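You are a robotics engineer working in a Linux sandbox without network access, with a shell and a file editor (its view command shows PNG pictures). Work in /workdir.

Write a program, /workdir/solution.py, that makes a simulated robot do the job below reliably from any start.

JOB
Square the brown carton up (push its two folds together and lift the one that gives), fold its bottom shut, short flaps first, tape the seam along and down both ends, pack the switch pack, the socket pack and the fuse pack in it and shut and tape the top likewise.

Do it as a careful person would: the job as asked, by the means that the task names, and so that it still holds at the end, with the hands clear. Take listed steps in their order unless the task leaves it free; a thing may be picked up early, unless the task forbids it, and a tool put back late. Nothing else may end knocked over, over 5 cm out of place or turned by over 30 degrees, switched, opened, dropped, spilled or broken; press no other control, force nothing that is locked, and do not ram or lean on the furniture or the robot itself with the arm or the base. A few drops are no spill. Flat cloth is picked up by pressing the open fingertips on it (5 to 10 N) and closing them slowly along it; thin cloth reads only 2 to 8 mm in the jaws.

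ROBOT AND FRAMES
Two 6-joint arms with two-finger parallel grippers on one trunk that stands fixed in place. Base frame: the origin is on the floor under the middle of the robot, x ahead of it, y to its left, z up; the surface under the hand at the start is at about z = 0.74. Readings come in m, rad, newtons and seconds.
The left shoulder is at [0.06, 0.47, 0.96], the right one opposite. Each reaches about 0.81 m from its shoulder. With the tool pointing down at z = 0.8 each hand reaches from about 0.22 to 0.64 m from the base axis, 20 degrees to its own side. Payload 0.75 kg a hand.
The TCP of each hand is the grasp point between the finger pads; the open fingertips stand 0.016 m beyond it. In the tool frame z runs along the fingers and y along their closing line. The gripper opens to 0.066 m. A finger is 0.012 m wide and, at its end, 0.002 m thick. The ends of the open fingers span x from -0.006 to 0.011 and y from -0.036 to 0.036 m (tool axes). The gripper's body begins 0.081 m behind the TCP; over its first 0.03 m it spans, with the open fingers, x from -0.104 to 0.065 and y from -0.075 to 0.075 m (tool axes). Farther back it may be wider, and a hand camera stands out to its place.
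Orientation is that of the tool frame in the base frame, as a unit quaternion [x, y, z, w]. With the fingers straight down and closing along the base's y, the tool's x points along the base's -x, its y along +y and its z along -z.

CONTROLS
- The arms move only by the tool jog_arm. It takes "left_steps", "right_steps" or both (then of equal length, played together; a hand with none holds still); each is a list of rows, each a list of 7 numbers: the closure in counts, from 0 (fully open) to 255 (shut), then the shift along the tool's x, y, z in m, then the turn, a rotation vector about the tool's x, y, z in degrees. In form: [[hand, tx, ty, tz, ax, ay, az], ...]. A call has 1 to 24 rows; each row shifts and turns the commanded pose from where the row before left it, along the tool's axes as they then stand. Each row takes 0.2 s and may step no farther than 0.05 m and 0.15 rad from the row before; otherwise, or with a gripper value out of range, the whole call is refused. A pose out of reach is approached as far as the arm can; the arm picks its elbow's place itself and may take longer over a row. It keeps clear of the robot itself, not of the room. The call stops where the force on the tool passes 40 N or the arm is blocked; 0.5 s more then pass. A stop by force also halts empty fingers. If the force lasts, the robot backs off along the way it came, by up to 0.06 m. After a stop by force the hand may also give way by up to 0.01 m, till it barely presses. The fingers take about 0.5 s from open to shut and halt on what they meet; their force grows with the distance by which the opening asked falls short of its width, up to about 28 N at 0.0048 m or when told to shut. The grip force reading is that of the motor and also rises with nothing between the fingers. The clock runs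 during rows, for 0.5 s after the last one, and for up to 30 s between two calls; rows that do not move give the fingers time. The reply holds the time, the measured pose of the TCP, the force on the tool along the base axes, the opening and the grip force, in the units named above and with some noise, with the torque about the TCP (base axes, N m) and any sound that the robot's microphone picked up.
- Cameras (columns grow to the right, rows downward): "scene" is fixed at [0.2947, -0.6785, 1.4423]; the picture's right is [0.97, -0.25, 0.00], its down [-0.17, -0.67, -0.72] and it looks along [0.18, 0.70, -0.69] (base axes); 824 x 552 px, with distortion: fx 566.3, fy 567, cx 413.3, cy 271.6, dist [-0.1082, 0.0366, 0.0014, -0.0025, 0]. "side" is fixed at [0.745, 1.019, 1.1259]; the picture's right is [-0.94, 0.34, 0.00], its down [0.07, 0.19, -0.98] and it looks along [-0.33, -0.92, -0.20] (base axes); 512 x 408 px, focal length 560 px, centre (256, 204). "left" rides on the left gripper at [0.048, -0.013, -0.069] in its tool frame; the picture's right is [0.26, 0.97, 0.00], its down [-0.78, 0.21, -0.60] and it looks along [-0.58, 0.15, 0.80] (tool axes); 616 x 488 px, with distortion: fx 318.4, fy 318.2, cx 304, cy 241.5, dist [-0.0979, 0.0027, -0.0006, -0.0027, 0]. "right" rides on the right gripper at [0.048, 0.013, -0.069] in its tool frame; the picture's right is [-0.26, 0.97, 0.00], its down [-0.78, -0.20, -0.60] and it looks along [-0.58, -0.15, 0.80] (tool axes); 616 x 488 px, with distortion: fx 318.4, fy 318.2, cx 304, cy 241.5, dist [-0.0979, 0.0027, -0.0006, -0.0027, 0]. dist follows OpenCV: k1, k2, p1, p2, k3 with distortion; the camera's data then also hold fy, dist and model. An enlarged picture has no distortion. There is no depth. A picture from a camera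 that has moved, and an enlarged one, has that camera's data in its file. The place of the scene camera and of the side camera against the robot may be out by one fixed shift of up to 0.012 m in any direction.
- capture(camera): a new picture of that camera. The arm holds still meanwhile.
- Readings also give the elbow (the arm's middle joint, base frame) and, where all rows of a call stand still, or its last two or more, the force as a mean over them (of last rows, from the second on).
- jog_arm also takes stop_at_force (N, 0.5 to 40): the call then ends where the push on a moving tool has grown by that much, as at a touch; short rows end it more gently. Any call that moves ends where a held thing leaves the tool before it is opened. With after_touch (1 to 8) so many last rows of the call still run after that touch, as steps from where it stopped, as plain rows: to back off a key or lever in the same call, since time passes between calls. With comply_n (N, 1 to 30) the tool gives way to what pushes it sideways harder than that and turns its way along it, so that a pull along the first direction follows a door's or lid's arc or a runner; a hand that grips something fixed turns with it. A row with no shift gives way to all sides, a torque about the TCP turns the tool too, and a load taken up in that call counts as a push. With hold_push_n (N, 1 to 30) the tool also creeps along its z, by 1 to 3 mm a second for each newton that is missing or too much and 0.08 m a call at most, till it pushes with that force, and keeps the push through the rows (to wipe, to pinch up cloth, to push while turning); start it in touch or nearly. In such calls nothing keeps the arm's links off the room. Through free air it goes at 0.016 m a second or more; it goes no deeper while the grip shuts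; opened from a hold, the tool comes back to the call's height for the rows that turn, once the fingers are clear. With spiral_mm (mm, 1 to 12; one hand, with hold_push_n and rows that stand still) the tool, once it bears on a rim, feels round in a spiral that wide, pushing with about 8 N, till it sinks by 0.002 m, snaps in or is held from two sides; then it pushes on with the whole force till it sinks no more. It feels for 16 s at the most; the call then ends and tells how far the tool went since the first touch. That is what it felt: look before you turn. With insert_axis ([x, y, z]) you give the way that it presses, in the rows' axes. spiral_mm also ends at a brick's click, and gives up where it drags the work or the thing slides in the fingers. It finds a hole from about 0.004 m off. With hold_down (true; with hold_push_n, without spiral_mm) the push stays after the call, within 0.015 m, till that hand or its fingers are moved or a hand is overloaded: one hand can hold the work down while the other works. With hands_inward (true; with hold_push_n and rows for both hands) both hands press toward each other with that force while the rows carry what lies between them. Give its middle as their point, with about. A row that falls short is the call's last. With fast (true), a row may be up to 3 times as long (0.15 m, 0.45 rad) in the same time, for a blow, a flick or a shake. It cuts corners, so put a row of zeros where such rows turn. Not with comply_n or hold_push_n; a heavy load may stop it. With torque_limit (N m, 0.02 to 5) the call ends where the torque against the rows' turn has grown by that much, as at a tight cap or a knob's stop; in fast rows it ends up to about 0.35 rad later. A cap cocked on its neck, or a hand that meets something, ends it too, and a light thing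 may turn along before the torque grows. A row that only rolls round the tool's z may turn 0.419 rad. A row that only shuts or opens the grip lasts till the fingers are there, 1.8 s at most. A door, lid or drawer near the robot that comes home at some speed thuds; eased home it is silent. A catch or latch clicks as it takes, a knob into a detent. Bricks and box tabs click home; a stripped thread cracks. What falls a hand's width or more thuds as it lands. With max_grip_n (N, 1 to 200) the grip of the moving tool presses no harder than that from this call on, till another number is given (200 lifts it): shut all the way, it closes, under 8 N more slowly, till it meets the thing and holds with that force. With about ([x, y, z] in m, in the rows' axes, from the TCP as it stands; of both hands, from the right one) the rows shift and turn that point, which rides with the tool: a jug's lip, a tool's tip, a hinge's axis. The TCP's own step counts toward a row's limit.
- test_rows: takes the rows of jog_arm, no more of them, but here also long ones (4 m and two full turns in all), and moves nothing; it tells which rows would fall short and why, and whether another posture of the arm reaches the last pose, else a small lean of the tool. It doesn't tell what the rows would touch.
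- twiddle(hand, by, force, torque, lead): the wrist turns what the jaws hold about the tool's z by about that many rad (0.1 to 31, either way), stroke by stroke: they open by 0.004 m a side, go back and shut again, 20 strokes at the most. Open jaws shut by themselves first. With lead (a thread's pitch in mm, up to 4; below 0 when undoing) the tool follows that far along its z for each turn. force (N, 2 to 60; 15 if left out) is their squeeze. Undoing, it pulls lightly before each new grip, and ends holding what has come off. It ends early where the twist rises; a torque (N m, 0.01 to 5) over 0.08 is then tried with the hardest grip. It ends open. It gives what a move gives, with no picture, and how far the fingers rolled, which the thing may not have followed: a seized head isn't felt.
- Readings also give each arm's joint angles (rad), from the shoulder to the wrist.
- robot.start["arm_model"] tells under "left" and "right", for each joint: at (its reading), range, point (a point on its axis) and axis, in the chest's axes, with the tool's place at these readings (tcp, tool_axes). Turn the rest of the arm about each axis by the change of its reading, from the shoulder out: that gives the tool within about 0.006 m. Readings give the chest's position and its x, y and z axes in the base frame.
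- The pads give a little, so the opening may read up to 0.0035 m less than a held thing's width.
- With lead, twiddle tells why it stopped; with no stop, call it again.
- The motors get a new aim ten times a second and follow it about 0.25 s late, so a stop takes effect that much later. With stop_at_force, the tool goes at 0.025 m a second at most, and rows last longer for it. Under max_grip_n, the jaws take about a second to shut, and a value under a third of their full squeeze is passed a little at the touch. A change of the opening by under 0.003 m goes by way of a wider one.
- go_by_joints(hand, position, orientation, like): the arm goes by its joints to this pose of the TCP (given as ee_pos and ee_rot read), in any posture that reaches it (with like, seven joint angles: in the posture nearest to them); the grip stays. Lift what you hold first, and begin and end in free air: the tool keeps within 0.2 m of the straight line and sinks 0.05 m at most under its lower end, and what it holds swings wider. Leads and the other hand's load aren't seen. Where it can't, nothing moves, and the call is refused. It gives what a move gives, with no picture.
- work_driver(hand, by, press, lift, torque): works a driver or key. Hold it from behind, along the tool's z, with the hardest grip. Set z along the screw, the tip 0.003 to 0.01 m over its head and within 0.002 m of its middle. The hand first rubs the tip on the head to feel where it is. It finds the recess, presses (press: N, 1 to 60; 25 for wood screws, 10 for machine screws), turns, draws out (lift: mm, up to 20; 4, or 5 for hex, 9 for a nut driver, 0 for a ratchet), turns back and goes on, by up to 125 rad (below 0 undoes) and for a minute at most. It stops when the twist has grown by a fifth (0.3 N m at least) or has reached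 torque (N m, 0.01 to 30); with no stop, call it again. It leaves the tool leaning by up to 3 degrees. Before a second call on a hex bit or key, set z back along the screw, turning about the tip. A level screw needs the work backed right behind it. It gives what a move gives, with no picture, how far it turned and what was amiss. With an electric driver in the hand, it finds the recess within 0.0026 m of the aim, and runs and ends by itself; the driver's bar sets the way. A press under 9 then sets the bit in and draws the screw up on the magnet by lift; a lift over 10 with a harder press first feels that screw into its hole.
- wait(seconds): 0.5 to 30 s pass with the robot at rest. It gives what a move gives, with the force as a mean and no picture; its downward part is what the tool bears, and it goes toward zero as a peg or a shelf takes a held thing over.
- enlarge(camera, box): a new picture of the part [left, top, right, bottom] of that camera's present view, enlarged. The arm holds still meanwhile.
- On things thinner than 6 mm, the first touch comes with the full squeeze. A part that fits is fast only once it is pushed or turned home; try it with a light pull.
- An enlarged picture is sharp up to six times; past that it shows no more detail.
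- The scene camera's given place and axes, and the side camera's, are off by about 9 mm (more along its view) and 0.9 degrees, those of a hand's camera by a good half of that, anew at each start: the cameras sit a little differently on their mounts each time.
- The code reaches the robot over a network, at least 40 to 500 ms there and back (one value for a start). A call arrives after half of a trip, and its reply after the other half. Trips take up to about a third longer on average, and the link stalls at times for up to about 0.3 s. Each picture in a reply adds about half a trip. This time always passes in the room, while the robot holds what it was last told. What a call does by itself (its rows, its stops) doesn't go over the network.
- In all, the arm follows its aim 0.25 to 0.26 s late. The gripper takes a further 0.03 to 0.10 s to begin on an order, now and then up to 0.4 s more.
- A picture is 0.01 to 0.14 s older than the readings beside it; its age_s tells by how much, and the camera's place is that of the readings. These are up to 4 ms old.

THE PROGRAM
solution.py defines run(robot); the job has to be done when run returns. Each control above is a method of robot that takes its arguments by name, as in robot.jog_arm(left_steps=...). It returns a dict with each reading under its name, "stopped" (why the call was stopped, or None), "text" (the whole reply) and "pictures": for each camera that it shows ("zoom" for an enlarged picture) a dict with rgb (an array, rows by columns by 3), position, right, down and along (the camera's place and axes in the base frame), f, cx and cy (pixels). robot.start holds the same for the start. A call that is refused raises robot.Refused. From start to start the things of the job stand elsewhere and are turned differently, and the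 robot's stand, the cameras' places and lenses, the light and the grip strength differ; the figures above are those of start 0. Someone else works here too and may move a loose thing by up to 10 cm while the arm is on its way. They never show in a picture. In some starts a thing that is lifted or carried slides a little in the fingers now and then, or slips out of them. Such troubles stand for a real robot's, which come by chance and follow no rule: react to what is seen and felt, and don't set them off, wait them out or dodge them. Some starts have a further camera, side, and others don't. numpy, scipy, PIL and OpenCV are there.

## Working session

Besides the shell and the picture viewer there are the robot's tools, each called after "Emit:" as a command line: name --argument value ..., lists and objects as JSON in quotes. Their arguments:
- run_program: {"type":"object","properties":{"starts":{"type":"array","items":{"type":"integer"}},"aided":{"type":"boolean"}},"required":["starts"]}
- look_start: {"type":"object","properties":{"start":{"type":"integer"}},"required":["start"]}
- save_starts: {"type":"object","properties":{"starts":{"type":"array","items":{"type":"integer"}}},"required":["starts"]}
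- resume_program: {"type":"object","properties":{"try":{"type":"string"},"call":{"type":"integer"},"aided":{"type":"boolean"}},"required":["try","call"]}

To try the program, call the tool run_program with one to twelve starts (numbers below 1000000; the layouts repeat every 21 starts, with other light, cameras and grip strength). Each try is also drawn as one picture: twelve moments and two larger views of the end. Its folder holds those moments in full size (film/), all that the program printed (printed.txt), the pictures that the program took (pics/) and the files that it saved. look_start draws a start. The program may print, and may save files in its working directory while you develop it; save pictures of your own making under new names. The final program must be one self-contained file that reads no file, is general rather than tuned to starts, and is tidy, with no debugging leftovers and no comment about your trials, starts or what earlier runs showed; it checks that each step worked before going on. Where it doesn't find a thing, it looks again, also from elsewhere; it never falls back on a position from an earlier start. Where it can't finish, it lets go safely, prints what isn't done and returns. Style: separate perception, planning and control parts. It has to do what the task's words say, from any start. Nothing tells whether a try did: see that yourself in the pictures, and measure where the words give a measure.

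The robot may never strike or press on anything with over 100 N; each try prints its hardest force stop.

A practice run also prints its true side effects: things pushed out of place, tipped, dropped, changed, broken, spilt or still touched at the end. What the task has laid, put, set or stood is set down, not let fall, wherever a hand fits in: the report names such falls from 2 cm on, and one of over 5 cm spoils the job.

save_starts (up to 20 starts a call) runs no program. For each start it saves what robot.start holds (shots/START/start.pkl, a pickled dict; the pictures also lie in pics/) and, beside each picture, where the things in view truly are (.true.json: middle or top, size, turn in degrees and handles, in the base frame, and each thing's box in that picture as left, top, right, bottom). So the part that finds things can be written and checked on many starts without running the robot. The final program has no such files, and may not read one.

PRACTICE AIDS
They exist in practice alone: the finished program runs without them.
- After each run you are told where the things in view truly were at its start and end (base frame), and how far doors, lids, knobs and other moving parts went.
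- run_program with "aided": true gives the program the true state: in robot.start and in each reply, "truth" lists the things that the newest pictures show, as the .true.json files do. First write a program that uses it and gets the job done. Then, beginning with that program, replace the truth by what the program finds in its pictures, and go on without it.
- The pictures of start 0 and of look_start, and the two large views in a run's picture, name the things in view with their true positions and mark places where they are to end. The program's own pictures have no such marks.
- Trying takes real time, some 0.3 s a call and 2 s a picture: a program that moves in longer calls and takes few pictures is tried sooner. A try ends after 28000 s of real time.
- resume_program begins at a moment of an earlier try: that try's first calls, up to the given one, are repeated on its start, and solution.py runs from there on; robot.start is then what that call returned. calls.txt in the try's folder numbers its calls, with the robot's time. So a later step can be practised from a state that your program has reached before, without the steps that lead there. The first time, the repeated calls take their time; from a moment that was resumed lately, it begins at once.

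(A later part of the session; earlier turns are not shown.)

```bash
cd /workdir && sed -n 1,135p runs/065_start16/log.txt | cut -c1-190
```

```text
== 4 tape the bottom @202 0s (388 -79 866) y-36 h-90 u0 c88 (90 90 52 52)
203 t537 jog_ look:1725<find_lying R11(315 -416 945) F(1 2 2) w66 | (388 -79 866) y-36 h-90 u0 c88 (90 90 52 52)
204 t0 capt take:1640<take
204 see lying n1 q[0.71] 1s err (-1 2) -0.6 
205 t543 jog_ begin_alone:1868<take_gun R24(244 -300 858) F(1 0 3) w66 | (388 -79 866) y-36 h-90 u0 c88 (90 90 52 52)
206 t548 jog_ begin_alone:1868<take_gun R24(407 -436 871) F(1 1 1) w66 | (388 -79 866) y-36 h-90 u0 c88 (90 90 52 52)
207 t550 jog_ begin_alone:1868<take_gun R4(402 -485 860) F(1 2 0) w66 | (388 -79 866) y-36 h-90 u0 c88 (90 90 52 52)
208 t551 go_b begin_alone:1868<take_gun R0(403 -485 863) F(5 -2 -4) w66 | (388 -79 866) y-36 h-90 u0 c88 (90 90 52 52)
209 t552 jog_ take_gun:2203<tape R4(404 -487 791) F(-3 0 6) w66 | (388 -79 866) y-36 h-90 u0 c88 (90 90 52 52)
210 t554 jog_ take_gun:2204<tape R4(403 -486 761) F(-4 0 5) w66 | (388 -79 866) y-36 h-90 u0 c88 (90 90 52 52)
211 t555 jog_ take_up:2121<take_gun R1(404 -487 762) F(-3 1 5) w22 | (388 -79 866) y-36 h-90 u0 c88 (90 90 52 52)
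212 t558 jog_ take_gun:2214<tape R10(403 -482 882) F(0 -2 -6) w22 | (388 -79 866) y-36 h-90 u0 c88 (90 90 52 52)
213 t561 jog_ begin_alone:1867<lay_tape L11(464 332 1194) F(6 -1 5) w66 | (388 -79 866) y-36 h-90 u0 c88 (90 90 52 52)
214 t567 jog_ begin_alone:1868<lay_tape R24(532 -335 1112) F(-9 -0 -8) w22 | (388 -79 866) y-36 h-90 u0 c88 (90 90 52 52)
215 t572 jog_ begin_alone:1868<lay_tape R22(534 -185 1121) F(12 7 1) w22 | (388 -79 866) y-36 h-90 u0 c88 (90 90 52 52)
216 t573 go_b begin_alone:1868<lay_tape R0(533 -185 1122) F(7 3 -4) w22 | (388 -79 866) y-36 h-90 u0 c88 (90 90 52 52)
217 t576 jog_ look:1725<lay_tape L13(306 29 1112) F(-3 7 -5) w66 | (388 -79 866) y-36 h-90 u0 c88 (90 90 52 52)
218 t0 capt take:1640<take
219 t582 jog_ look:1725<lay_tape L24(493 57 1124) F(-11 5 -4) w66 | (388 -79 866) y-36 h-90 u0 c88 (90 90 52 52)
220 t584 jog_ look:1725<lay_tape L6(528 77 1138) F(-12 5 -4) w66 | (388 -79 866) y-36 h-90 u0 c88 (90 90 52 52)
221 t0 capt take:1640<take
221 see held n2 q[0.43] 0s none
221 see carton n2 q[0.79] 0s err (0 -0) -0.4 c-2 (-1 29 1 1) BAD
222 t591 jog_ hold_carton:2227<lay_tape L24(366 -13 1031) F(5 -9 1) w66 | (388 -79 866) y-36 h-90 u0 c88 (90 90 52 52)
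223 t593 jog_ hold_carton:2227<lay_tape L8(324 -39 994) F(0 0 3) w66 | (388 -79 866) y-36 h-90 u0 c88 (90 90 52 52)
224 t594 go_b hold_carton:2227<lay_tape L0(324 -38 991) F(4 -10 -1) w66 | (388 -79 866) y-36 h-90 u0 c88 (90 90 52 52)
225 t596 jog_ hold_carton:2228<lay_tape L8(327 -45 925) F(1 -3 17) w66 | (388 -80 866) y-36 h-90 u0 c88 (90 90 89 90)
226 t598 jog_ roll:2246<run_strip R6(516 -169 1040) F(2 2 -2) w22 | (388 -80 866) y-36 h-90 u0 c88 (90 90 89 90)
227 t599 jog_ roll:2246<run_strip R1(517 -172 1041) F(10 7 -4) w22 | (388 -80 866) y-36 h-90 u0 c88 (90 90 89 90)
228 t602 jog_ roll:2246<run_strip R11(493 -161 1042) F(12 4 -3) w22 | (388 -80 866) y-36 h-90 u0 c88 (90 90 89 90)
229 t604 jog_ roll:2246<run_strip R6(494 -158 1064) F(5 -1 -9) w22 | (388 -80 866) y-36 h-90 u0 c88 (90 90 89 90)
230 t606 jog_ roll:2246<run_strip R6(494 -157 1084) F(2 -1 -9) w22 | (388 -80 867) y-36 h-90 u0 c88 (90 90 89 90)
231 t608 jog_ roll:2246<run_strip R3(495 -157 1097) F(-6 -6 -8) w22 | (388 -79 866) y-36 h-90 u0 c88 (90 90 89 90)
232 t609 jog_ roll:2246<run_strip R2(492 -153 1105) F(-8 -6 -9) w22 | (388 -79 866) y-36 h-90 u0 c88 (90 90 89 90)
233 t610 jog_ roll:2246<run_strip R3(486 -150 1104) F(12 5 3) w22 | (388 -79 866) y-36 h-90 u0 c88 (90 90 89 90)
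234 t613 jog_ roll:2246<run_strip R9(465 -137 1104) F(12 4 1) w22 | (388 -79 866) y-36 h-90 u0 c88 (90 90 89 90) heard: rip
235 t615 jog_ roll:2246<run_strip R8(428 -106 1108) F(6 7 3) w22 | (388 -79 866) y-36 h-90 u0 c88 (90 90 90 90) heard: rip
236 t618 jog_ roll:2246<run_strip R7(405 -93 1107) F(6 7 3) w22 | (388 -79 866) y-36 h-90 u0 c88 (90 90 90 90) heard: rip
237 t620 jog_ roll:2246<run_strip R6(389 -82 1107) F(3 0 1) w22 | (388 -79 866) y-36 h-90 u0 c88 (90 90 90 90) heard: rip
238 t623 jog_ let_go_of_carton:2233<run_strip L14(283 -6 1036) F(0 -2 -5) w66 | (388 -79 866) y-36 h-90 u0 c88 (90 90 90 90)
239 t627 jog_ let_go_of_carton:2234<run_strip L16(491 438 1223) F(6 0 4) w66 | (388 -79 866) y-36 h-90 u0 c88 (90 90 90 90)
240 t630 jog_ roll:2246<run_strip R12(353 -55 1103) F(-0 -8 -1) w22 | (388 -79 866) y-36 h-90 u0 c88 (90 90 90 90) heard: rip, rip
241 t634 jog_ roll:2246<run_strip R12(317 -30 1097) F(-1 -9 -1) w22 | (388 -79 866) y-36 h-90 u0 c88 (90 90 90 90) heard: rip
242 t637 jog_ roll:2246<run_strip R14(275 3 1086) F(0 -9 -1) w22 | (388 -79 866) y-36 h-90 u0 c88 (90 90 90 90) heard: rip, rip
243 t640 jog_ roll:2246<run_strip R13(236 32 1074) F(2 -10 -1) w22 | (388 -79 866) y-36 h-90 u0 c88 (90 90 90 90) heard: rip, rip
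244 t642 jog_ roll:2246<run_strip R6(219 46 1068) F(2 -11 -2) w22 | (388 -79 866) y-36 h-90 u0 c88 (90 90 90 90)
245 t647 jog_ hold_carton:2227<run_strip L21(432 -51 989) F(-9 10 -2) w0 | (388 -79 866) y-36 h-90 u0 c88 (90 90 90 90)
246 t650 jog_ hold_carton:2228<run_strip L8(436 -57 922) F(-2 3 17) w0 | (391 -84 866) y-37 h-90 u0 c88 (90 90 90 90) heard: rip
247 t652 jog_ roll:2246<run_strip R6(205 57 1064) F(2 -10 -2) w22 | (391 -84 866) y-37 h-90 u0 c88 (90 90 90 90)
248 t654 jog_ roll:2246<run_strip R6(191 65 1051) F(1 -7 -2) w22 | (391 -84 866) y-37 h-90 u0 c88 (90 90 90 90)
249 t656 jog_ roll:2246<run_strip R6(192 62 1031) F(-5 10 -2) w22 | (392 -86 866) y-37 h-90 u0 c88 (90 90 90 90) heard: rip
250 t657 jog_ roll:2246<run_strip R5(193 62 1018) F(-4 2 -1) w22 | (392 -86 866) y-37 h-90 u0 c88 (90 90 90 90)
251 t659 jog_ roll:2246<run_strip R6(193 63 1003) F(-4 4 0) w22 | (392 -86 866) y-37 h-90 u0 c88 (90 90 90 90) heard: rip
252 t661 jog_ roll:2246<run_strip R6(194 64 988) F(-3 4 0) w22 | (392 -86 866) y-37 h-90 u0 c88 (90 90 90 90)
253 t665 jog_ roll:2246<run_strip R15(240 32 1032) F(-4 13 -1) w22 | (392 -86 866) y-37 h-90 u0 c88 (90 90 90 90)
254 t668 jog_ roll:2246<run_strip R10(221 48 1044) F(0 -10 -6) w22 | (392 -86 866) y-37 h-90 u0 c88 (90 90 90 90)
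255 t673 jog_ roll:2246<run_strip R24(246 31 1155) F(-1 0 -9) w22 | (393 -86 866) y-37 h-90 u0 c88 (90 90 90 90) heard: snap
256 t675 jog_ roll:2246<run_strip R4(251 28 1174) F(-0 -10 -11) w22 | (393 -86 866) y-37 h-90 u0 c88 (90 90 90 90)
257 t678 jog_ let_go_of_carton:2233<lay_tape L14(428 -11 961) F(0 -1 1) w0 | (389 -82 866) y-36 h-90 u0 c88 (90 90 90 90)
257 ['let_go_of_carton:2233', 'lay_tape'] STOP stopped in row 14 (left hand): the force on the tool passed its limit at 40 N (the readings are from after the
258 t682 jog_ let_go_of_carton:2234<lay_tape L13(453 310 1207) F(6 -4 5) w0 | (389 -82 866) y-36 h-90 u0 c88 (90 90 90 90)
259 t685 jog_ begin_alone:1868<lay_tape R13(538 -188 1132) F(13 7 0) w22 | (389 -82 866) y-36 h-90 u0 c88 (90 90 90 90)
260 t686 go_b begin_alone:1868<lay_tape R0(532 -183 1126) F(9 5 -1) w22 | (389 -82 866) y-36 h-90 u0 c88 (90 90 90 90)
261 t689 jog_ look:1725<lay_tape L9(407 89 1122) F(-7 5 -3) w66 | (389 -82 866) y-36 h-90 u0 c88 (90 90 90 90)
262 t0 capt take:1640<take
263 t695 jog_ look:1725<lay_tape L24(273 -91 1184) F(-1 13 -5) w66 | (389 -82 866) y-36 h-90 u0 c88 (90 90 90 90)
264 t696 jog_ look:1725<lay_tape L2(273 -90 1185) F(-0 10 -4) w66 | (389 -82 866) y-36 h-90 u0 c88 (90 90 90 90)
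265 t0 capt take:1640<take
265 see held n2 q[0.54] 0s (4 14 -4)(3 6 -4)
265 see carton n2 q[0.6] 0s err (1 2) -0.1 c-1 (129 3 37 33) BAD
266 t699 jog_ hold_carton:2227<lay_tape L7(326 -42 1005) F(4 -11 1) w66 | (389 -82 866) y-36 h-90 u0 c88 (90 90 90 90)
267 t700 go_b hold_carton:2227<lay_tape L0(324 -40 993) F(-1 0 1) w66 | (389 -82 866) y-36 h-90 u0 c88 (90 90 90 90)
268 t702 jog_ hold_carton:2228<lay_tape L8(328 -47 922) F(0 -3 16) w66 | (389 -82 866) y-36 h-90 u0 c88 (90 90 90 90)
269 t704 jog_ roll:2246<run_strip R6(503 -169 1039) F(9 6 -2) w22 | (389 -82 866) y-36 h-90 u0 c88 (90 90 90 90)
270 t706 jog_ roll:2246<run_strip R1(503 -170 1040) F(10 8 -4) w22 | (389 -82 866) y-36 h-90 u0 c88 (90 90 90 90)
271 t708 jog_ roll:2246<run_strip R11(478 -158 1040) F(12 5 -2) w22 | (389 -82 866) y-36 h-90 u0 c88 (90 90 90 90)
272 t710 jog_ roll:2246<run_strip R6(479 -155 1062) F(2 -3 -10) w22 | (389 -82 866) y-36 h-90 u0 c88 (90 90 90 90)
273 t712 jog_ roll:2246<run_strip R6(479 -154 1084) F(4 -2 -9) w22 | (389 -82 866) y-36 h-90 u0 c88 (90 90 90 90)
274 t714 jog_ roll:2246<run_strip R3(480 -155 1096) F(-6 -7 -9) w22 | (389 -82 866) y-36 h-90 u0 c88 (90 90 90 90)
275 t715 jog_ roll:2246<run_strip R2(478 -154 1102) F(-6 -7 -8) w22 | (389 -82 866) y-36 h-90 u0 c88 (90 90 90 90)
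276 t716 jog_ roll:2246<run_strip R3(473 -150 1099) F(11 5 0) w22 | (389 -82 866) y-36 h-90 u0 c88 (90 90 90 90)
277 t719 jog_ roll:2246<run_strip R9(450 -136 1100) F(11 5 2) w22 | (389 -82 866) y-36 h-90 u0 c88 (90 90 90 90) heard: rip
278 t721 jog_ roll:2246<run_strip R8(429 -120 1099) F(6 -0 3) w22 | (389 -82 866) y-36 h-90 u0 c88 (90 90 90 90)
279 t723 jog_ roll:2246<run_strip R7(397 -90 1101) F(-2 -7 -3) w22 | (389 -81 866) y-36 h-90 u0 c88 (90 90 90 90) heard: rip
280 t725 jog_ roll:2246<run_strip R6(379 -82 1101) F(6 8 3) w22 | (389 -81 866) y-36 h-90 u0 c88 (90 90 90 90) heard: rip
281 t729 jog_ let_go_of_carton:2233<run_strip L14(284 -9 1035) F(1 -1 -4) w66 | (389 -81 866) y-36 h-90 u0 c88 (90 90 90 90)
282 t733 jog_ let_go_of_carton:2234<run_strip L16(492 439 1227) F(5 -1 2) w66 | (389 -81 866) y-36 h-90 u0 c88 (90 90 90 90)
283 t736 jog_ roll:2246<run_strip R12(341 -54 1095) F(-1 -7 -2) w22 | (389 -81 866) y-36 h-90 u0 c88 (90 90 90 90) heard: rip, rip
284 t739 jog_ roll:2246<run_strip R12(306 -29 1088) F(1 -9 -3) w22 | (389 -81 866) y-36 h-90 u0 c88 (90 90 90 90) heard: rip, rip
285 t743 jog_ roll:2246<run_strip R14(264 3 1075) F(1 -7 -3) w22 | (389 -81 866) y-36 h-90 u0 c88 (90 90 90 90)
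286 t746 jog_ roll:2246<run_strip R13(226 32 1060) F(2 -10 -3) w22 | (389 -81 866) y-36 h-90 u0 c88 (90 90 90 90)
287 t748 jog_ roll:2246<run_strip R6(209 46 1053) F(2 -12 -3) w22 | (389 -81 866) y-36 h-90 u0 c88 (90 90 90 90)
288 t752 jog_ hold_carton:2227<run_strip L16(432 -54 989) F(-10 9 -3) w0 | (389 -81 866) y-36 h-90 u0 c88 (90 90 90 90)
289 t755 jog_ hold_carton:2228<run_strip L8(435 -60 922) F(-1 2 16) w0 | (392 -87 866) y-37 h-90 u0 c88 (90 90 90 90)
290 t757 jog_ roll:2246<run_strip R6(195 55 1050) F(2 -13 -4) w22 | (392 -87 866) y-37 h-90 u0 c88 (90 90 90 90)
291 t759 jog_ roll:2246<run_strip R6(192 61 1044) F(2 -13 0) w22 | (392 -87 866) y-37 h-90 u0 c88 (90 90 90 90) heard: snap, rip
292 t761 jog_ roll:2246<run_strip R7(197 57 1034) F(-3 11 4) w22 | (392 -87 866) y-37 h-90 u0 c88 (90 90 90 90) heard: rip
293 t763 jog_ roll:2246<run_strip R5(198 53 1024) F(-1 1 8) w22 | (392 -87 866) y-37 h-90 u0 c88 (90 90 90 90)
294 t765 jog_ roll:2246<run_strip R6(197 53 1016) F(-0 3 11) w23 | (392 -87 866) y-37 h-90 u0 c88 (90 90 90 90)
295 t767 jog_ roll:2246<run_strip R6(196 53 1010) F(-2 5 16) w24 | (392 -87 866) y-37 h-90 u0 c88 (90 90 90 90)
296 t770 jog_ roll:2246<run_strip R15(219 24 1072) F(-9 4 18) w27 | (394 -85 866) y-37 h-90 u0 c88 (90 90 90 90) heard: rip, rip
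297 t773 jog_ roll:2246<run_strip R10(218 35 1071) F(3 -5 9) w27 | (393 -87 866) y-37 h-90 u0 c88 (91 91 90 90) heard: rip
298 t779 jog_ roll:2246<run_strip R24(225 19 1151) F(-1 -2 -9) w22 | (392 -87 866) y-37 h-90 u0 c88 (90 91 90 90)
299 t780 jog_ roll:2246<run_strip R4(229 15 1172) F(-1 -13 -11) w22 | (393 -87 866) y-37 h-90 u0 c88 (90 91 90 90)
300 t784 jog_ let_go_of_carton:2233<lay_tape L14(418 -11 1036) F(-0 -2 -5) w0 | (390 -82 866) y-37 h-90 u0 c88 (90 90 90 90)
301 t787 jog_ let_go_of_carton:2234<lay_tape L11(456 307 1201) F(6 -1 5) w0 | (390 -82 866) y-37 h-90 u0 c88 (90 90 90 90)
302 t792 jog_ begin_alone:1868<lay_back R24(424 -149 1111) F(8 8 0) w22 | (390 -82 866) y-37 h-90 u0 c88 (90 90 90 90) heard: snap
303 t798 jog_ begin_alone:1868<lay_back R24(406 -483 933) F(-0 1 1) w22 | (390 -82 866) y-37 h-90 u0 c88 (90 90 90 90)
304 t800 jog_ begin_alone:1868<lay_back R7(403 -486 880) F(-0 -1 -0) w22 | (390 -82 866) y-37 h-90 u0 c88 (90 90 90 90)
305 t802 jog_ lay_back:2140<tape R7(405 -485 788) F(-3 1 2) w22 | (390 -82 866) y-37 h-90 u0 c88 (90 90 90 90)
306 t804 jog_ lay_back:2141<tape R5(409 -487 766) F(-4 1 4) w22 | (390 -82 866) y-37 h-90 u0 c88 (90 90 90 90)
307 t806 jog_ release:2130<lay_back R1(407 -487 762) F(-0 2 4) w66 | (390 -82 866) y-37 h-90 u0 c88 (90 90 90 90)
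308 t808 jog_ lay_back:2143<tape R7(405 -487 862) F(-1 -2 -5) w66 | (390 -82 866) y-37 h-90 u0 c88 (90 90 90 90)
309 t813 jog_ look:1725<find_carton R20(340 -284 1078) F(2 0 -4) w66 | (390 -82 866) y-37 h-90 u0 c88 (90 90 90 90)
310 t816 jog_ look:1725<find_carton L11(323 94 1097) F(-3 5 -3) w66 | (390 -82 866) y-37 h-90 u0 c88 (90 90 90 90)
311 t0 capt take:1640<take
312 t0 capt take:1640<take
312 see carton n2 q[0.71] 1s err (1 0) 0.7 c-2 (-8 -4 3 24) BAD
313 t821 jog_ look:1725<find_lying R14(318 -426 959) F(-6 -2 -1) w66 | (390 -82 866) y-37 h-90 u0 c88 (90 90 90 90)
314 t0 capt take:1640<take
314 see lying n1 q[0.65] 1s err (-1 1) -0.7 
315 t827 jog_ begin_alone:1868<take_gun R24(434 -438 887) F(1 0 3) w66 | (390 -82 866) y-37 h-90 u0 c88 (90 90 90 90)
316 t829 jog_ begin_alone:1868<take_gun R3(417 -487 859) F(0 2 1) w66 | (390 -82 866) y-37 h-90 u0 c88 (90 90 90 90)
317 t830 jog_ take_gun:2203<tape R4(419 -487 791) F(-3 1 5) w66 | (390 -82 866) y-37 h-90 u0 c88 (90 90 90 90)
318 t832 jog_ take_gun:2204<tape R4(419 -489 762) F(-3 1 5) w66 | (390 -82 866) y-37 h-90 u0 c88 (90 90 90 90)
319 t833 jog_ take_up:2121<take_gun R1(420 -489 762) F(-4 0 7) w22 | (390 -82 866) y-37 h-90 u0 c88 (90 90 90 90)
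320 t836 jog_ take_gun:2214<tape R10(419 -485 882) F(1 -1 -6) w22 | (390 -82 866) y-37 h-90 u0 c88 (90 90 90 90)
321 t839 jog_ begin_alone:1867<lay_tape L10(479 383 1197) F(6 -2 5) w66 | (390 -82 866) y-37 h-90 u0 c88 (90 90 90 90)
322 t844 jog_ begin_alone:1868<lay_tape R24(537 -232 1108) F(-10 -4 -8) w22 | (390 -82 866) y-37 h-90 u0 c88 (90 90 90 90)
323 t848 jog_ begin_alone:1868<lay_tape R13(535 -187 1120) F(12 7 -0) w22 | (390 -82 866) y-37 h-90 u0 c88 (90 90 90 90)
324 t849 go_b begin_alone:1868<lay_tape R0(533 -188 1120) F(4 2 -8) w22 | (390 -82 866) y-37 h-90 u0 c88 (90 90 90 90)
325 t852 jog_ look:1725<lay_tape L11(408 84 1113) F(-6 6 -5) w66 | (390 -82 866) y-37 h-90 u0 c88 (90 90 90 90)
326 t0 capt take:1640<take
327 t858 jog_ look:1725<lay_tape L24(276 -97 1171) F(-1 13 -6) w66 | (390 -82 866) y-37 h-90 u0 c88 (90 90 90 90)
328 t859 jog_ look:1725<lay_tape L2(277 -98 1172) F(-1 13 -5) w66 | (390 -82 866) y-37 h-90 u0 c88 (90 90 90 90)
```

View /workdir/runs/065_start16/film.png

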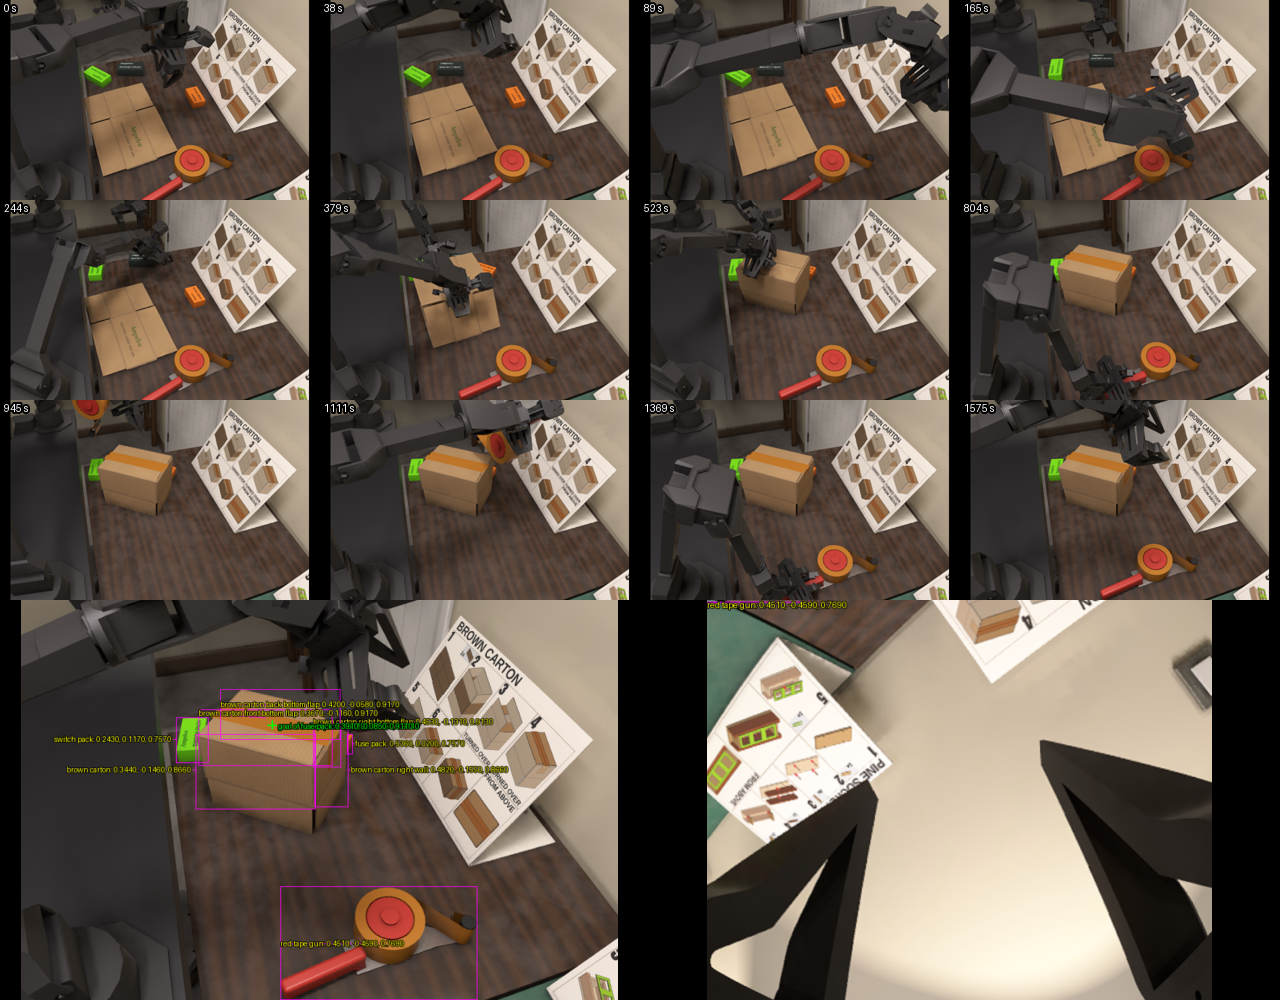

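```bash
cd /workdir && cat dev/roller.py dev/off.py; cat src/p7_fitting.py src/p8_eyes.py
```

```text
exec(open('/workdir/dev/off.py').read())
run=sys.argv[1]; J=pickle.load(open(f'/workdir/runs/{run}/joints.pkl','rb'))
L={int(l.split()[0]):l for l in open(f'/workdir/runs/{run}/log.txt') if ' jog_ ' in l}
for f in sorted(glob.glob(f'/workdir/runs/{run}/see*_held.pkl')):
    d=seen(f); n=int(f.split('see')[-1][:3])
    if d['args'][3]!='gun': continue
    c=seen(f.replace('held','carton'))['got']; arm=d['eyes'].control.arms['right']; g0=d['args'][1]; g=d['got'] or g0
    if len(sys.argv)>2:
        print(d['truth'].get('red tape gun'))
        pose=g.carried(*d['poses']['right']); sheet([draw(v,[b.placed(*pose) for b in GUN_PARTS]) for v in d['views']],2,616)
    for h,q,cmd,F,M,k in J:
        if h=='right' and n<k<n+60 and 'roll' in L.get(k,''):
            o=[]
            for own in (g0,g):
                p,A=own.carried(*arm.pose(q)); o.append(f3((p+A@ROLLER-c.at(0,0,SHUT))@c.axes))
            B=c.axes.T@A
            print(k,*o,'pitch %.0f'%np.degrees(np.arctan2(-B[2,0],B[0,0])),'axle',f3(B[:,2],57),'F',f3(np.array(F)@c.axes,1),L[k].split('|')[-1].strip() if '|' in L[k] else L[k].split('w')[-1].strip())
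import glob,pickle,sys,time
exec(compile(''.join(open(f).read() for f in sorted(glob.glob('/workdir/src/p[1-9]_*.py'))),'prog','exec'))
np.set_printoptions(precision=3,suppress=True,linewidth=200)
def survey(run):
    raw,mounts,truth=pickle.load(open(f'/workdir/runs/{run}/survey.pkl','rb'))
    arms={h:Arm(h) for h in HANDS}
    for h in HANDS: arms[h].camera=mounts[h]
    views=[]
    for p,h,q,o in raw:
        p['rgb']=cv2.imdecode(p['rgb'],1); views.append(View(p,h,mounts[h],arms,q,o))
    return views,mounts,truth
def calibrated(run):
    import os
    views,mounts,truth=survey(run); f=f'/workdir/runs/{run}/cal2.pkl'; arms=views[0].arms
    if os.path.exists(f):
        pts,miss,c=pickle.load(open(f,'rb'))
        for h in HANDS: arms[h].offsets,arms[h].camera=c[h]
        for v in views: v.place()
    else:
        pts,miss=calibrate(views,mounts); pickle.dump((pts,miss,{h:(arms[h].offsets,arms[h].camera) for h in HANDS}),open(f,'wb'))
    return views,pts,miss,truth
def sheet(ims,cols,w,name='a'):
    ims=[cv2.resize(i,(w,int(i.shape[0]*w/i.shape[1])),interpolation=cv2.INTER_AREA) for i in ims]
    ims=[i if i.ndim==3 else np.dstack([i]*3) for i in ims]
    ims+=[ims[0]*0]*(-len(ims)%cols)
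    cv2.imwrite(f'/workdir/v/{name}.png',np.vstack([np.hstack(ims[i:i+cols]) for i in range(0,len(ims),cols)])[...,::-1])
import os
def shim():
    src=open('/workdir/dev/aid.py').read(); a=src.index('def true_pose'); b=src.index('RealEyes = Eyes'); exec(src[a:b],globals())
shim()
def f3(v,k=1000): return '('+' '.join('%.0f'%(k*x) for x in v)+')'
def seen(path):
    """a recorded perception call: the record, with views and scene rebuilt, and Eyes on them"""
    d=pickle.load(open(path,'rb')); arms={h:Arm(h) for h in HANDS}
    for h in HANDS: a=arms[h]; a.offsets,a.seat,a.camera,a.held=d['arms'][h]
    views=[]
    for png,hand,f,mid,q,o in d['views']:
        v=View.__new__(View); v.arms,v.hand,v.f,v.middle,v.postures,v.openings,v.rgb=arms,hand,f,mid,q,o,cv2.imdecode(png,1); v.place(); views.append(v)
    d['views']=views; d['scene']=unplain(d['scene']); d['args']=unplain(d['args']); d['got']=unplain(d['got'])
    e=Eyes.__new__(Eyes); e.scene,e.card,e.mounts=d['scene'],d['card'],d['mounts']
    e.control=type('C',(),dict(arms=arms,pose=staticmethod(lambda h:d['poses'][h])))(); d['eyes']=e
    return d
def draw(view,boxes,col=(0,255,255),im=None):
    im=view.rgb.copy() if im is None else im
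    for b in boxes:
        pts,dirs=b.edges(.004); P=b.centre+(pts*b.half)@b.axes.T
        vis=~np.any([o.hides(P,view.position) for o in boxes],axis=0)
        for x,y in view.project(P[vis]):
            if 0<=x<im.shape[1]-.5 and 0<=y<im.shape[0]-.5: im[int(round(y)),int(round(x))]=col
    return im


# ======================================================================================
# Perception: fitting models to pictures
# ======================================================================================

def tones(rgb):
    """Logarithms of red over green, blue over green, and brightness."""
    red, green, blue = np.moveaxis(np.log(np.asarray(rgb, np.float32) + 6), -1, 0)
    return np.stack([red - green, blue - green, np.maximum(red, green)], -1)


def between(values, low, high, soft):
    return np.clip(np.minimum(values - low, high - values) / soft + 0.5, 0, 1)


# Ranges of the three tones, counted from those of the flat carton.
PLAIN_CARD = vec(0.22, -0.33, 5.15)
COLOURS = {"card": ((-0.16, 0.16), (-0.2, 0.14), (-0.5, 0.6)),
           "carton": ((-0.09, 0.13), (-0.2, 0.09), (-1.5, 0.45)),
           "table": ((-0.14, 0.12), (0.08, 0.33), (-1.9, -0.25)),
           "switch pack": ((-2, -0.42), (-4, -0.1), (-1.3, 1.5)),
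           "socket pack": ((-0.6, -0.2), (0.12, 0.6), (-2.6, -0.25)),
           "fuse pack": ((0.14, 0.9), (-3, -0.17), (-1.1, 1.5)),
           "red": ((0.32, 3), (-0.22, 0.6), (-1.8, 1.5)),
           "gun": ((0.12, 3), (-3, 0.6), (-1.8, 1.5))}


def colour_map(view, colour, card):
    """How well each pixel has the colour, from 0 to 1. `card` holds each camera's tones of the carton."""
    values = tones(cv2.GaussianBlur(view.rgb, (0, 0), 1.0)) - card[view.hand]
    return np.prod([between(values[..., k], *COLOURS[colour][k], soft)
                    for k, soft in enumerate((0.05, 0.05, 0.2))], axis=0).astype(np.float32)


class Plane:
    """A level grid over the table, on which the views can be laid."""

    def __init__(self, height, step=0.004, low=(0.1, -0.68), high=(0.86, 0.42)):
        self.step = step
        xs, ys = np.arange(low[0], high[0], step), np.arange(low[1], high[1], step)
        self.points = np.stack([*np.meshgrid(xs, ys), np.full((len(ys), len(xs)), height)], -1)

    def mean(self, views, images):
        """The images' mean at each point, and the weight of the views behind it."""
        total = weight = 0
        for view, image in zip(views, images):
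            pixels = view.project(self.points)
            seen = view.sample(view.free.astype(np.float32), pixels) * unit(view.position - self.points)[..., 2] ** 2
            total, weight = total + seen * view.sample(image, pixels), weight + seen
        return (total / np.maximum(weight, 1e-3)).astype(np.float32), weight

    def best_match(self, values, boxes, yaws, rim=0.012):
        """Where the boxes' footprint has high values inside and low ones round it: score, x, y, yaw."""
        size = math.ceil((max(np.linalg.norm(box.corners()[:, :2], axis=1).max() for box in boxes) + rim) / self.step)
        patch = np.dstack([*np.meshgrid(*[np.arange(-size, size + 1) * self.step] * 2), np.zeros((2 * size + 1,) * 2)])
        best = (-1.0, 0, 0, 0)
        for yaw in yaws:
            gap = np.min([box.distance(patch @ turn(Z, yaw) + box.centre[2] * Z) for box in boxes], axis=0)
            inside, around = gap < 0, (gap > 0) & (gap < rim)
            score = cv2.filter2D(values, -1, inside / inside.sum() - 0.8 * around / around.sum(),
                                 borderType=cv2.BORDER_CONSTANT)
            at = np.unravel_index(score.argmax(), score.shape)
            best = max(best, (float(score[at]), *self.points[at][:2], yaw))
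        return best


def fit_outline(make, starts, steps, views, maps, others, scale=0.3):
    """Search for the values whose solids, `make(values)`, best cover the colour in the views.

    Returns them with the share of their outline's area that has the colour.
    """
    evidence, known = [], []
    nearest = [min(np.linalg.norm(box.centre - view.position) for box in make(starts[0])) for view in views]
    for view, colour, depth in zip(views, maps, nearest):
        covered = (~view.free).astype(np.uint8)
        for box in others:
            if np.linalg.norm(box.centre - view.position) < depth + 0.03:
                view.paint(covered, box.corners())
        known.append(cv2.resize(1 - covered.astype(np.float32), None, fx=scale, fy=scale, interpolation=cv2.INTER_AREA))
        evidence.append(cv2.resize(colour - 0.45, None, fx=scale, fy=scale, interpolation=cv2.INTER_AREA) * known[-1])

    def cover(values, images):
        bodies, total = [box.corners() for box in make(values)], 0.0
        for view, image in zip(views, images):
            mask = np.zeros(image.shape, np.uint8)
            for body in bodies:
                view.paint(mask, body, scale)
            total += float((image * mask).sum())
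        return total

    def climb(values, score, factor):
        for _ in range(12):
            before = score
            for step in np.diag(steps * factor):
                for sign in (1, -1):
                    while (trial := cover(values + sign * step, evidence)) > score + 0.5:
                        values, score = values + sign * step, trial
            if score == before:
                break
        return score, values

    climbed = [climb(values, cover(values, evidence), 4) for values in map(np.array, starts)]
    score, values = max(climbed, key=lambda result: result[0])
    for factor in (2, 1, 0.5):
        score, values = climb(values, score, factor)
    area = cover(values, known)
    return values, (score / area + 0.45 if area > 25 else 0.0)


def match_edges(view, solids, others, points, directions, reach):
    """For edge points that the view shows: their index, normal, found place along it, and weight."""
    index = np.flatnonzero(~np.any([box.hides(points, view.position) for box in solids + others], axis=0))
    pixels = view.project(points[index])
    tangent = view.project(points[index] + 0.001 * directions[index]) - pixels
    length = np.linalg.norm(tangent, axis=1)
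    tangent = tangent / np.maximum(length, 1e-6)[:, None]
    normal = tangent[:, ::-1] * vec(-1, 1)
    offsets = np.arange(-reach - 1, reach + 1.1, 0.5)
    lines = pixels[:, None] + offsets[:, None] * normal[:, None]
    if not len(index):
        return index, normal, np.zeros(0), np.zeros(0), np.zeros(0, bool)
    body = np.zeros((2 * view.free.shape[0], 2 * view.free.shape[1]), np.uint8)
    for box in solids:
        view.paint(body, box.corners(), 2.0)
    within = view.sample(body, 2 * lines + 0.5) > 0
    middle = len(offsets) // 2
    outline = within[:, middle - 2] != within[:, middle + 2]
    usable = (view.sample(view.free.astype(np.uint8), lines).all(1) & (length > 0.25)
              & (outline | within.all(1)))
    smooth = np.sqrt(cv2.GaussianBlur(view.rgb.astype(np.float32), (0, 0), 0.7) + 4)
    profile = sum(view.sample(smooth, lines + along * tangent[:, None]) for along in (-2, 0, 2)) / 3
    change = np.linalg.norm(profile[:, 2:] - profile[:, :-2], axis=-1)
    peaks = (change[:, 1:-1] >= change[:, :-2]) & (change[:, 1:-1] >= change[:, 2:])
    liking = peaks * np.sqrt(change[:, 1:-1]) * np.exp(-0.5 * (offsets[2:-2] / reach) ** 2)
    best, rows = liking.argmax(1) + 1, np.arange(len(index))
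    before, peak, after = (change[rows, best + k] for k in (-1, 0, 1))
    found = offsets[best + 1] + 0.25 * np.clip((after - before) / np.maximum(2 * peak - before - after, 1e-6), -1, 1)
    weight = peaks.any(1) * np.clip((peak - 0.12) / 0.5, 0, 1) * np.where(outline, 1, 0.6)
    return [column[usable] for column in (index, normal, (pixels * normal).sum(1) + found, weight, outline)]


def fit_edges(make, values, spread, views, others, reaches=(6, 4, 2.5), spacing=0.008, further=None):
    """Refine values so that the edges of `make(values)` lie on edges in the views.

    Returns them with the share of the outline that does. `further(values)` gives more residuals.
    """
    start = np.array(values, float)
    samples = [box.edges(spacing) for box in make(start)]

    def edge_points(solids):
        return np.vstack([box.centre + (own * box.half) @ box.axes.T for box, (own, _) in zip(solids, samples)])

    for reach in reaches:
        solids = make(values)
        directions = np.vstack([own @ box.axes.T for box, (_, own) in zip(solids, samples)])
        matches = [match_edges(view, solids, others, edge_points(solids), directions, reach) for view in views]
        weight, outline = (np.concatenate([match[k] for match in matches]) for k in (3, 4))

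        def misses(trial):
            points = edge_points(make(trial))
            return np.concatenate([(view.project(points[index]) * normal).sum(1) - found
                                   for view, (index, normal, found, _, _) in zip(views, matches)])

        def residuals(trial):
            return np.r_[softened(misses(trial), reach / 3, weight), (trial - start) / spread,
                         further(trial) if further else ()]

        values = least_squares(residuals, values, x_scale=spread, max_nfev=6).x
    agree = (np.abs(misses(values)) < 1.5) & (weight > 0.15) & outline
    return values, agree.sum() / max(outline.sum(), 15)


# ======================================================================================
# Perception: finding the things
# ======================================================================================

# Before the survey, everything low over the table or far out on it counts as taken.
UNSEEN = [block("unseen", (0.2, -0.8, 0.7), (1, 0.6, 0.86)), block("unseen", (0.66, -0.8, 0.7), (1, 0.6, 1.2))]


def leaflet_box(points):
    """The space that the slanted leaflet at the back of the table takes, from points seen on it."""
    points = points[(points[:, 2] > 0.79) & (points[:, 2] < 1.1) & (points[:, 0] > 0.55) & (np.abs(points[:, 1]) < 0.5)]
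    if len(points) < 60:
        return block("leaflet", (0.7, -0.45, TABLE), (1, 0.4, 1.05))
    on = np.ones(len(points), bool)
    for tolerance in (0.08, 0.03, 0.012, 0.006):
        middle = np.median(points[on], axis=0)
        normal = np.linalg.svd(points[on] - middle, full_matrices=False)[2][2]
        on = np.abs((points - middle) @ normal) < tolerance
    axes = frame(normal * np.sign(normal[0]), Z)
    across = np.percentile((points[on] - middle) @ axes[:, 0], (0.5, 99.5)) + (-0.03, 0.03)
    foot = (TABLE - middle[2]) / axes[2, 1]
    return block("leaflet", (across[0], foot, -0.003), (across[1], foot + 0.33, 0.1)).placed(middle, axes)


class Eyes:
    """Takes pictures with the hands' cameras and keeps the scene up to date from them."""

    def __init__(self, control, mover, scene):
        self.control, self.mover, self.planner, self.scene = control, mover, mover.planner, scene
        self.mounts = {hand: given_mount(control.reading, hand) for hand in HANDS}
        self.card = {hand: PLAIN_CARD for hand in HANDS}
        for hand in HANDS:
            control.arms[hand].camera = self.mounts[hand]

    def take(self, hand):
        control = self.control
        return View(control.capture(hand), hand, self.mounts[hand], control.arms,
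                    {own: control.measured(own) for own in HANDS}, control.opening)

    def maps(self, views, colour):
        return [colour_map(view, colour, self.card) for view in views]

    def spot(self, views, colour, height, boxes, yaws, plane=None):
        """The best place for a footprint of that colour at that height: score, x, y, yaw."""
        plane = plane or Plane(height)
        return plane.best_match(plane.mean(views, self.maps(views, colour))[0], boxes, yaws)

    def survey(self):
        """Look the table over, calibrate the arms by it and find everything."""
        self.scene.fixtures, views = UNSEEN, []
        for attempt in range(3):
            for hand in HANDS:
                self.mover.park(other(hand))
                for posture in SURVEY[hand]:
                    varied = np.array(posture) + attempt * vec(0.06, -0.04, 0, 0, -0.08, 0.25)
                    if self.mover.try_reach(hand, varied, hold=2):
                        views.append(self.take(hand))
            if self.study(views[-24:]):
                return
        raise Failure("not all of the things were found on the table")

    def study(self, views):
        calibration = Calibration(views, self.mounts)
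        found = [self.spot(views, "card", 0.75, [block("", (-0.185, -0.125, -1), (0.185, 0.125, 1))],
                           range(-140, -39, 4), Plane(0.75, 0.006))]
        self.learn_card(views, Carton(*found[0][1:]))
        found += [self.spot(views, name, TABLE + size[2], Pack(name, 0, 0, 0, size).boxes(), range(0, 180, 6))
                  for name, size in PACK_SIZES.items()]
        found.append(self.spot(views, "red", TABLE + 0.049, [GUN_PARTS[0], GUN_PARTS[2]], range(-180, 180, 4)))
        if min(score for score, *_ in found) < 0.3 or np.median(np.abs(calibration.misses())) > 1:
            return False
        count = len(calibration.values)

        def make(values):
            calibration.apply(values[:count])
            carton, *packs, gun = values[count:].reshape(-1, 3)
            self.scene.carton, self.scene.gun = Carton(*carton), Gun(*gun)
            self.scene.packs = {name: Pack(name, *place, size) for (name, size), place in zip(PACK_SIZES.items(), packs)}
            return self.scene.boxes(without=("unseen", "platform", "leaflet", "beyond"))

        values, support = fit_edges(make, np.r_[calibration.values, np.array(found)[:, 1:].ravel()],
                                    np.r_[Calibration.SPREAD, [0.02, 0.02, 5] * len(found)], views, [],
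                                    reaches=(10, 6, 4, 2.5), spacing=0.012,
                                    further=lambda trial: calibration.residuals(trial[:count]))
        make(values)
        calibration.adopt(values[:count])
        self.scene.table = self.table_outline(views)
        right_edge = self.scene.table[:, 1].min()
        self.scene.fixtures = [leaflet_box(calibration.points()),
                               block("beyond", (0.6, -1.2, TABLE), (1.2, right_edge - 0.03, 1.1))]
        return support > 0.5

    def learn_card(self, views, carton):
        """Colours are judged against that of the carton, as each camera sees it."""
        points = np.array([[carton.at(along, carton.rise, height) for along in np.linspace(-0.14, 0.14, 15)]
                           for height in np.linspace(-0.1, 0.1, 11)])
        for hand in HANDS:
            seen = np.vstack([view.sample(view.rgb, view.project(points))[
                view.sample(view.free.astype(np.uint8), view.project(points)) > 0]
                for view in views if view.hand == hand])
            if len(seen) > 30:
                self.card[hand] = np.median(tones(seen), axis=0)

    def table_outline(self, views):
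        """A convex polygon round the things that is known to be table top."""
        plane = Plane(TABLE)
        wood = plane.mean(views, self.maps(views, "table"))[0] > 0.5
        things = [*self.scene.packs.values(), self.scene.gun]
        gaps = np.min([box.distance(plane.points) for thing in things for box in thing.boxes()], axis=0)
        labels, _ = ndimage.label(ndimage.binary_opening(wood, iterations=3))
        near = np.unique(labels[(gaps < 0.04) & (labels > 0)])
        inside = np.isin(labels, near) | (gaps < 0.002)
        return cv2.convexHull(plane.points[inside][:, :2].astype(np.float32))[:, 0]

    def look(self, hands, target, distance, slope, earlier=()):
        """New views of the target, one from each of the hands, from other places than the earlier ones."""
        used = [view.position for view in earlier]
        for hand in hands:
            self.control.opening[hand] = OPEN
        for hand in sorted(hands, key=lambda own: np.linalg.norm(self.control.aimed(own)[0] - target)):
            for posture in self.planner.viewpoints(hand, target, distance, slope, used)[:60:20]:
                if self.mover.try_reach(hand, posture, hold=2):
                    arm = self.control.arms[hand]
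                    used.append(arm.pose(posture, at=arm.camera[0])[0])
                    break
        return [self.take(hand) for hand in hands]

    def fit(self, make, starts, steps, spread, views, colour, without):
        """The values under which `make(values)` agrees with the views, and how well it does, from 0 to 1."""
        others = self.scene.boxes(without=(*without, "leaflet", "beyond"))
        values, cover = fit_outline(make, starts, steps, views, self.maps(views, colour), others)
        values, support = fit_edges(make, values, spread, views, others)
        return values, min(cover, support)

    def find_carton(self, expected, likely=(), hands=HANDS, views=()):
        """Measure the carton's place, corner and upper flaps. It may also be as one of the `likely` ones."""
        count = 4 if expected.lying else 8

        def carton(values):
            upper = expected.upper if expected.lying else tuple(values[4:])
            return replace(expected, x=values[0], y=values[1], yaw=values[2], upper=upper,
                           corner=float(np.clip(values[3], 2, 140)))

        self.scene.carton, views = expected, list(views)
        for attempt in range(3):
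            while len(views) < 2 * (attempt + 1):
                views += self.look(hands, expected.centre + 0.03 * Z, 0.37 + 0.03 * attempt, 50, views)
            starts = [vec(own.x, own.y, own.yaw, own.corner, *own.upper)[:count] for own in (expected, *likely)]
            if attempt:
                starts += [starts[0] + np.r_[0.07 * heading(way)[:2], [0] * (count - 2)] for way in range(0, 360, 60)]
            values, quality = self.fit(lambda trial: carton(trial).boxes(), starts,
                                       vec(0.003, 0.003, 1.5, 2, 4, 4, 4, 4)[:count],
                                       vec(0.01, 0.01, 4, 5, 10, 10, 10, 10)[:count], views, "carton", ("carton",))
            if quality > 0.5:
                self.scene.carton = carton(values)
                return self.scene.carton
        raise Failure("the carton is not seen as it should be")

    def find_lying(self, expected, colour, without, hand, distance):
        """Measure where a pack or the gun lies, from afar as well if it is not at its place."""
        def thing(values):
            return replace(expected, x=values[0], y=values[1], yaw=values[2])

        views, guess = [], expected
        for attempt in range(5):
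            views += self.look([hand], guess.centre, distance + 0.12 * (attempt % 2), 65, views)
            own = [box.placed(-Z * expected.centre[2], np.eye(3)) for box in thing((0, 0, 0)).boxes()]
            height = max(box.corners()[:, 2].max() for box in expected.boxes()) - 0.003
            score, *place = self.spot(views, colour, height, own[:3:2], range(-180, 180, 6))
            starts = [vec(guess.x, guess.y, guess.yaw), vec(*place)]
            values, quality = self.fit(lambda trial: thing(trial).boxes(), starts, vec(0.002, 0.002, 1.5),
                                       vec(0.01, 0.01, 4), views, colour, without)
            if quality > 0.5:
                return thing(values)
            guess = thing(place) if score > 0.25 else expected
        raise Failure(f"the {without[0]} is not found")

    def find_pack(self, expected, hand="left"):
        self.scene.packs[expected.name] = expected
        self.scene.packs[expected.name] = self.find_lying(expected, expected.name, (expected.name,), hand, 0.24)
        return self.scene.packs[expected.name]

    def find_gun(self):
        self.scene.gun = self.find_lying(self.scene.gun, "gun", ("gun",), "right", 0.3)
        return self.scene.gun

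    def find_held(self, hand, grip, boxes, colour, views):
        """Measure how a thing sits in a hand, from the other hand's views. None if they do not show it."""
        point, tool = self.control.pose(hand)

        def seated(values):
            axes = grip.axes @ from_rotvec(np.radians(values[3:]))
            return Grip(grip.point + grip.axes @ values[:3], axes)

        def make(values):
            pose = seated(values).carried(point, tool)
            return [box.placed(*pose) for box in boxes]

        spread = vec(0.006, 0.003, 0.006, 2, 5, 2)
        values, quality = self.fit(make, [np.zeros(6)], spread / 3, spread, views, colour, ())
        return seated(values) if quality > 0.45 else None
```

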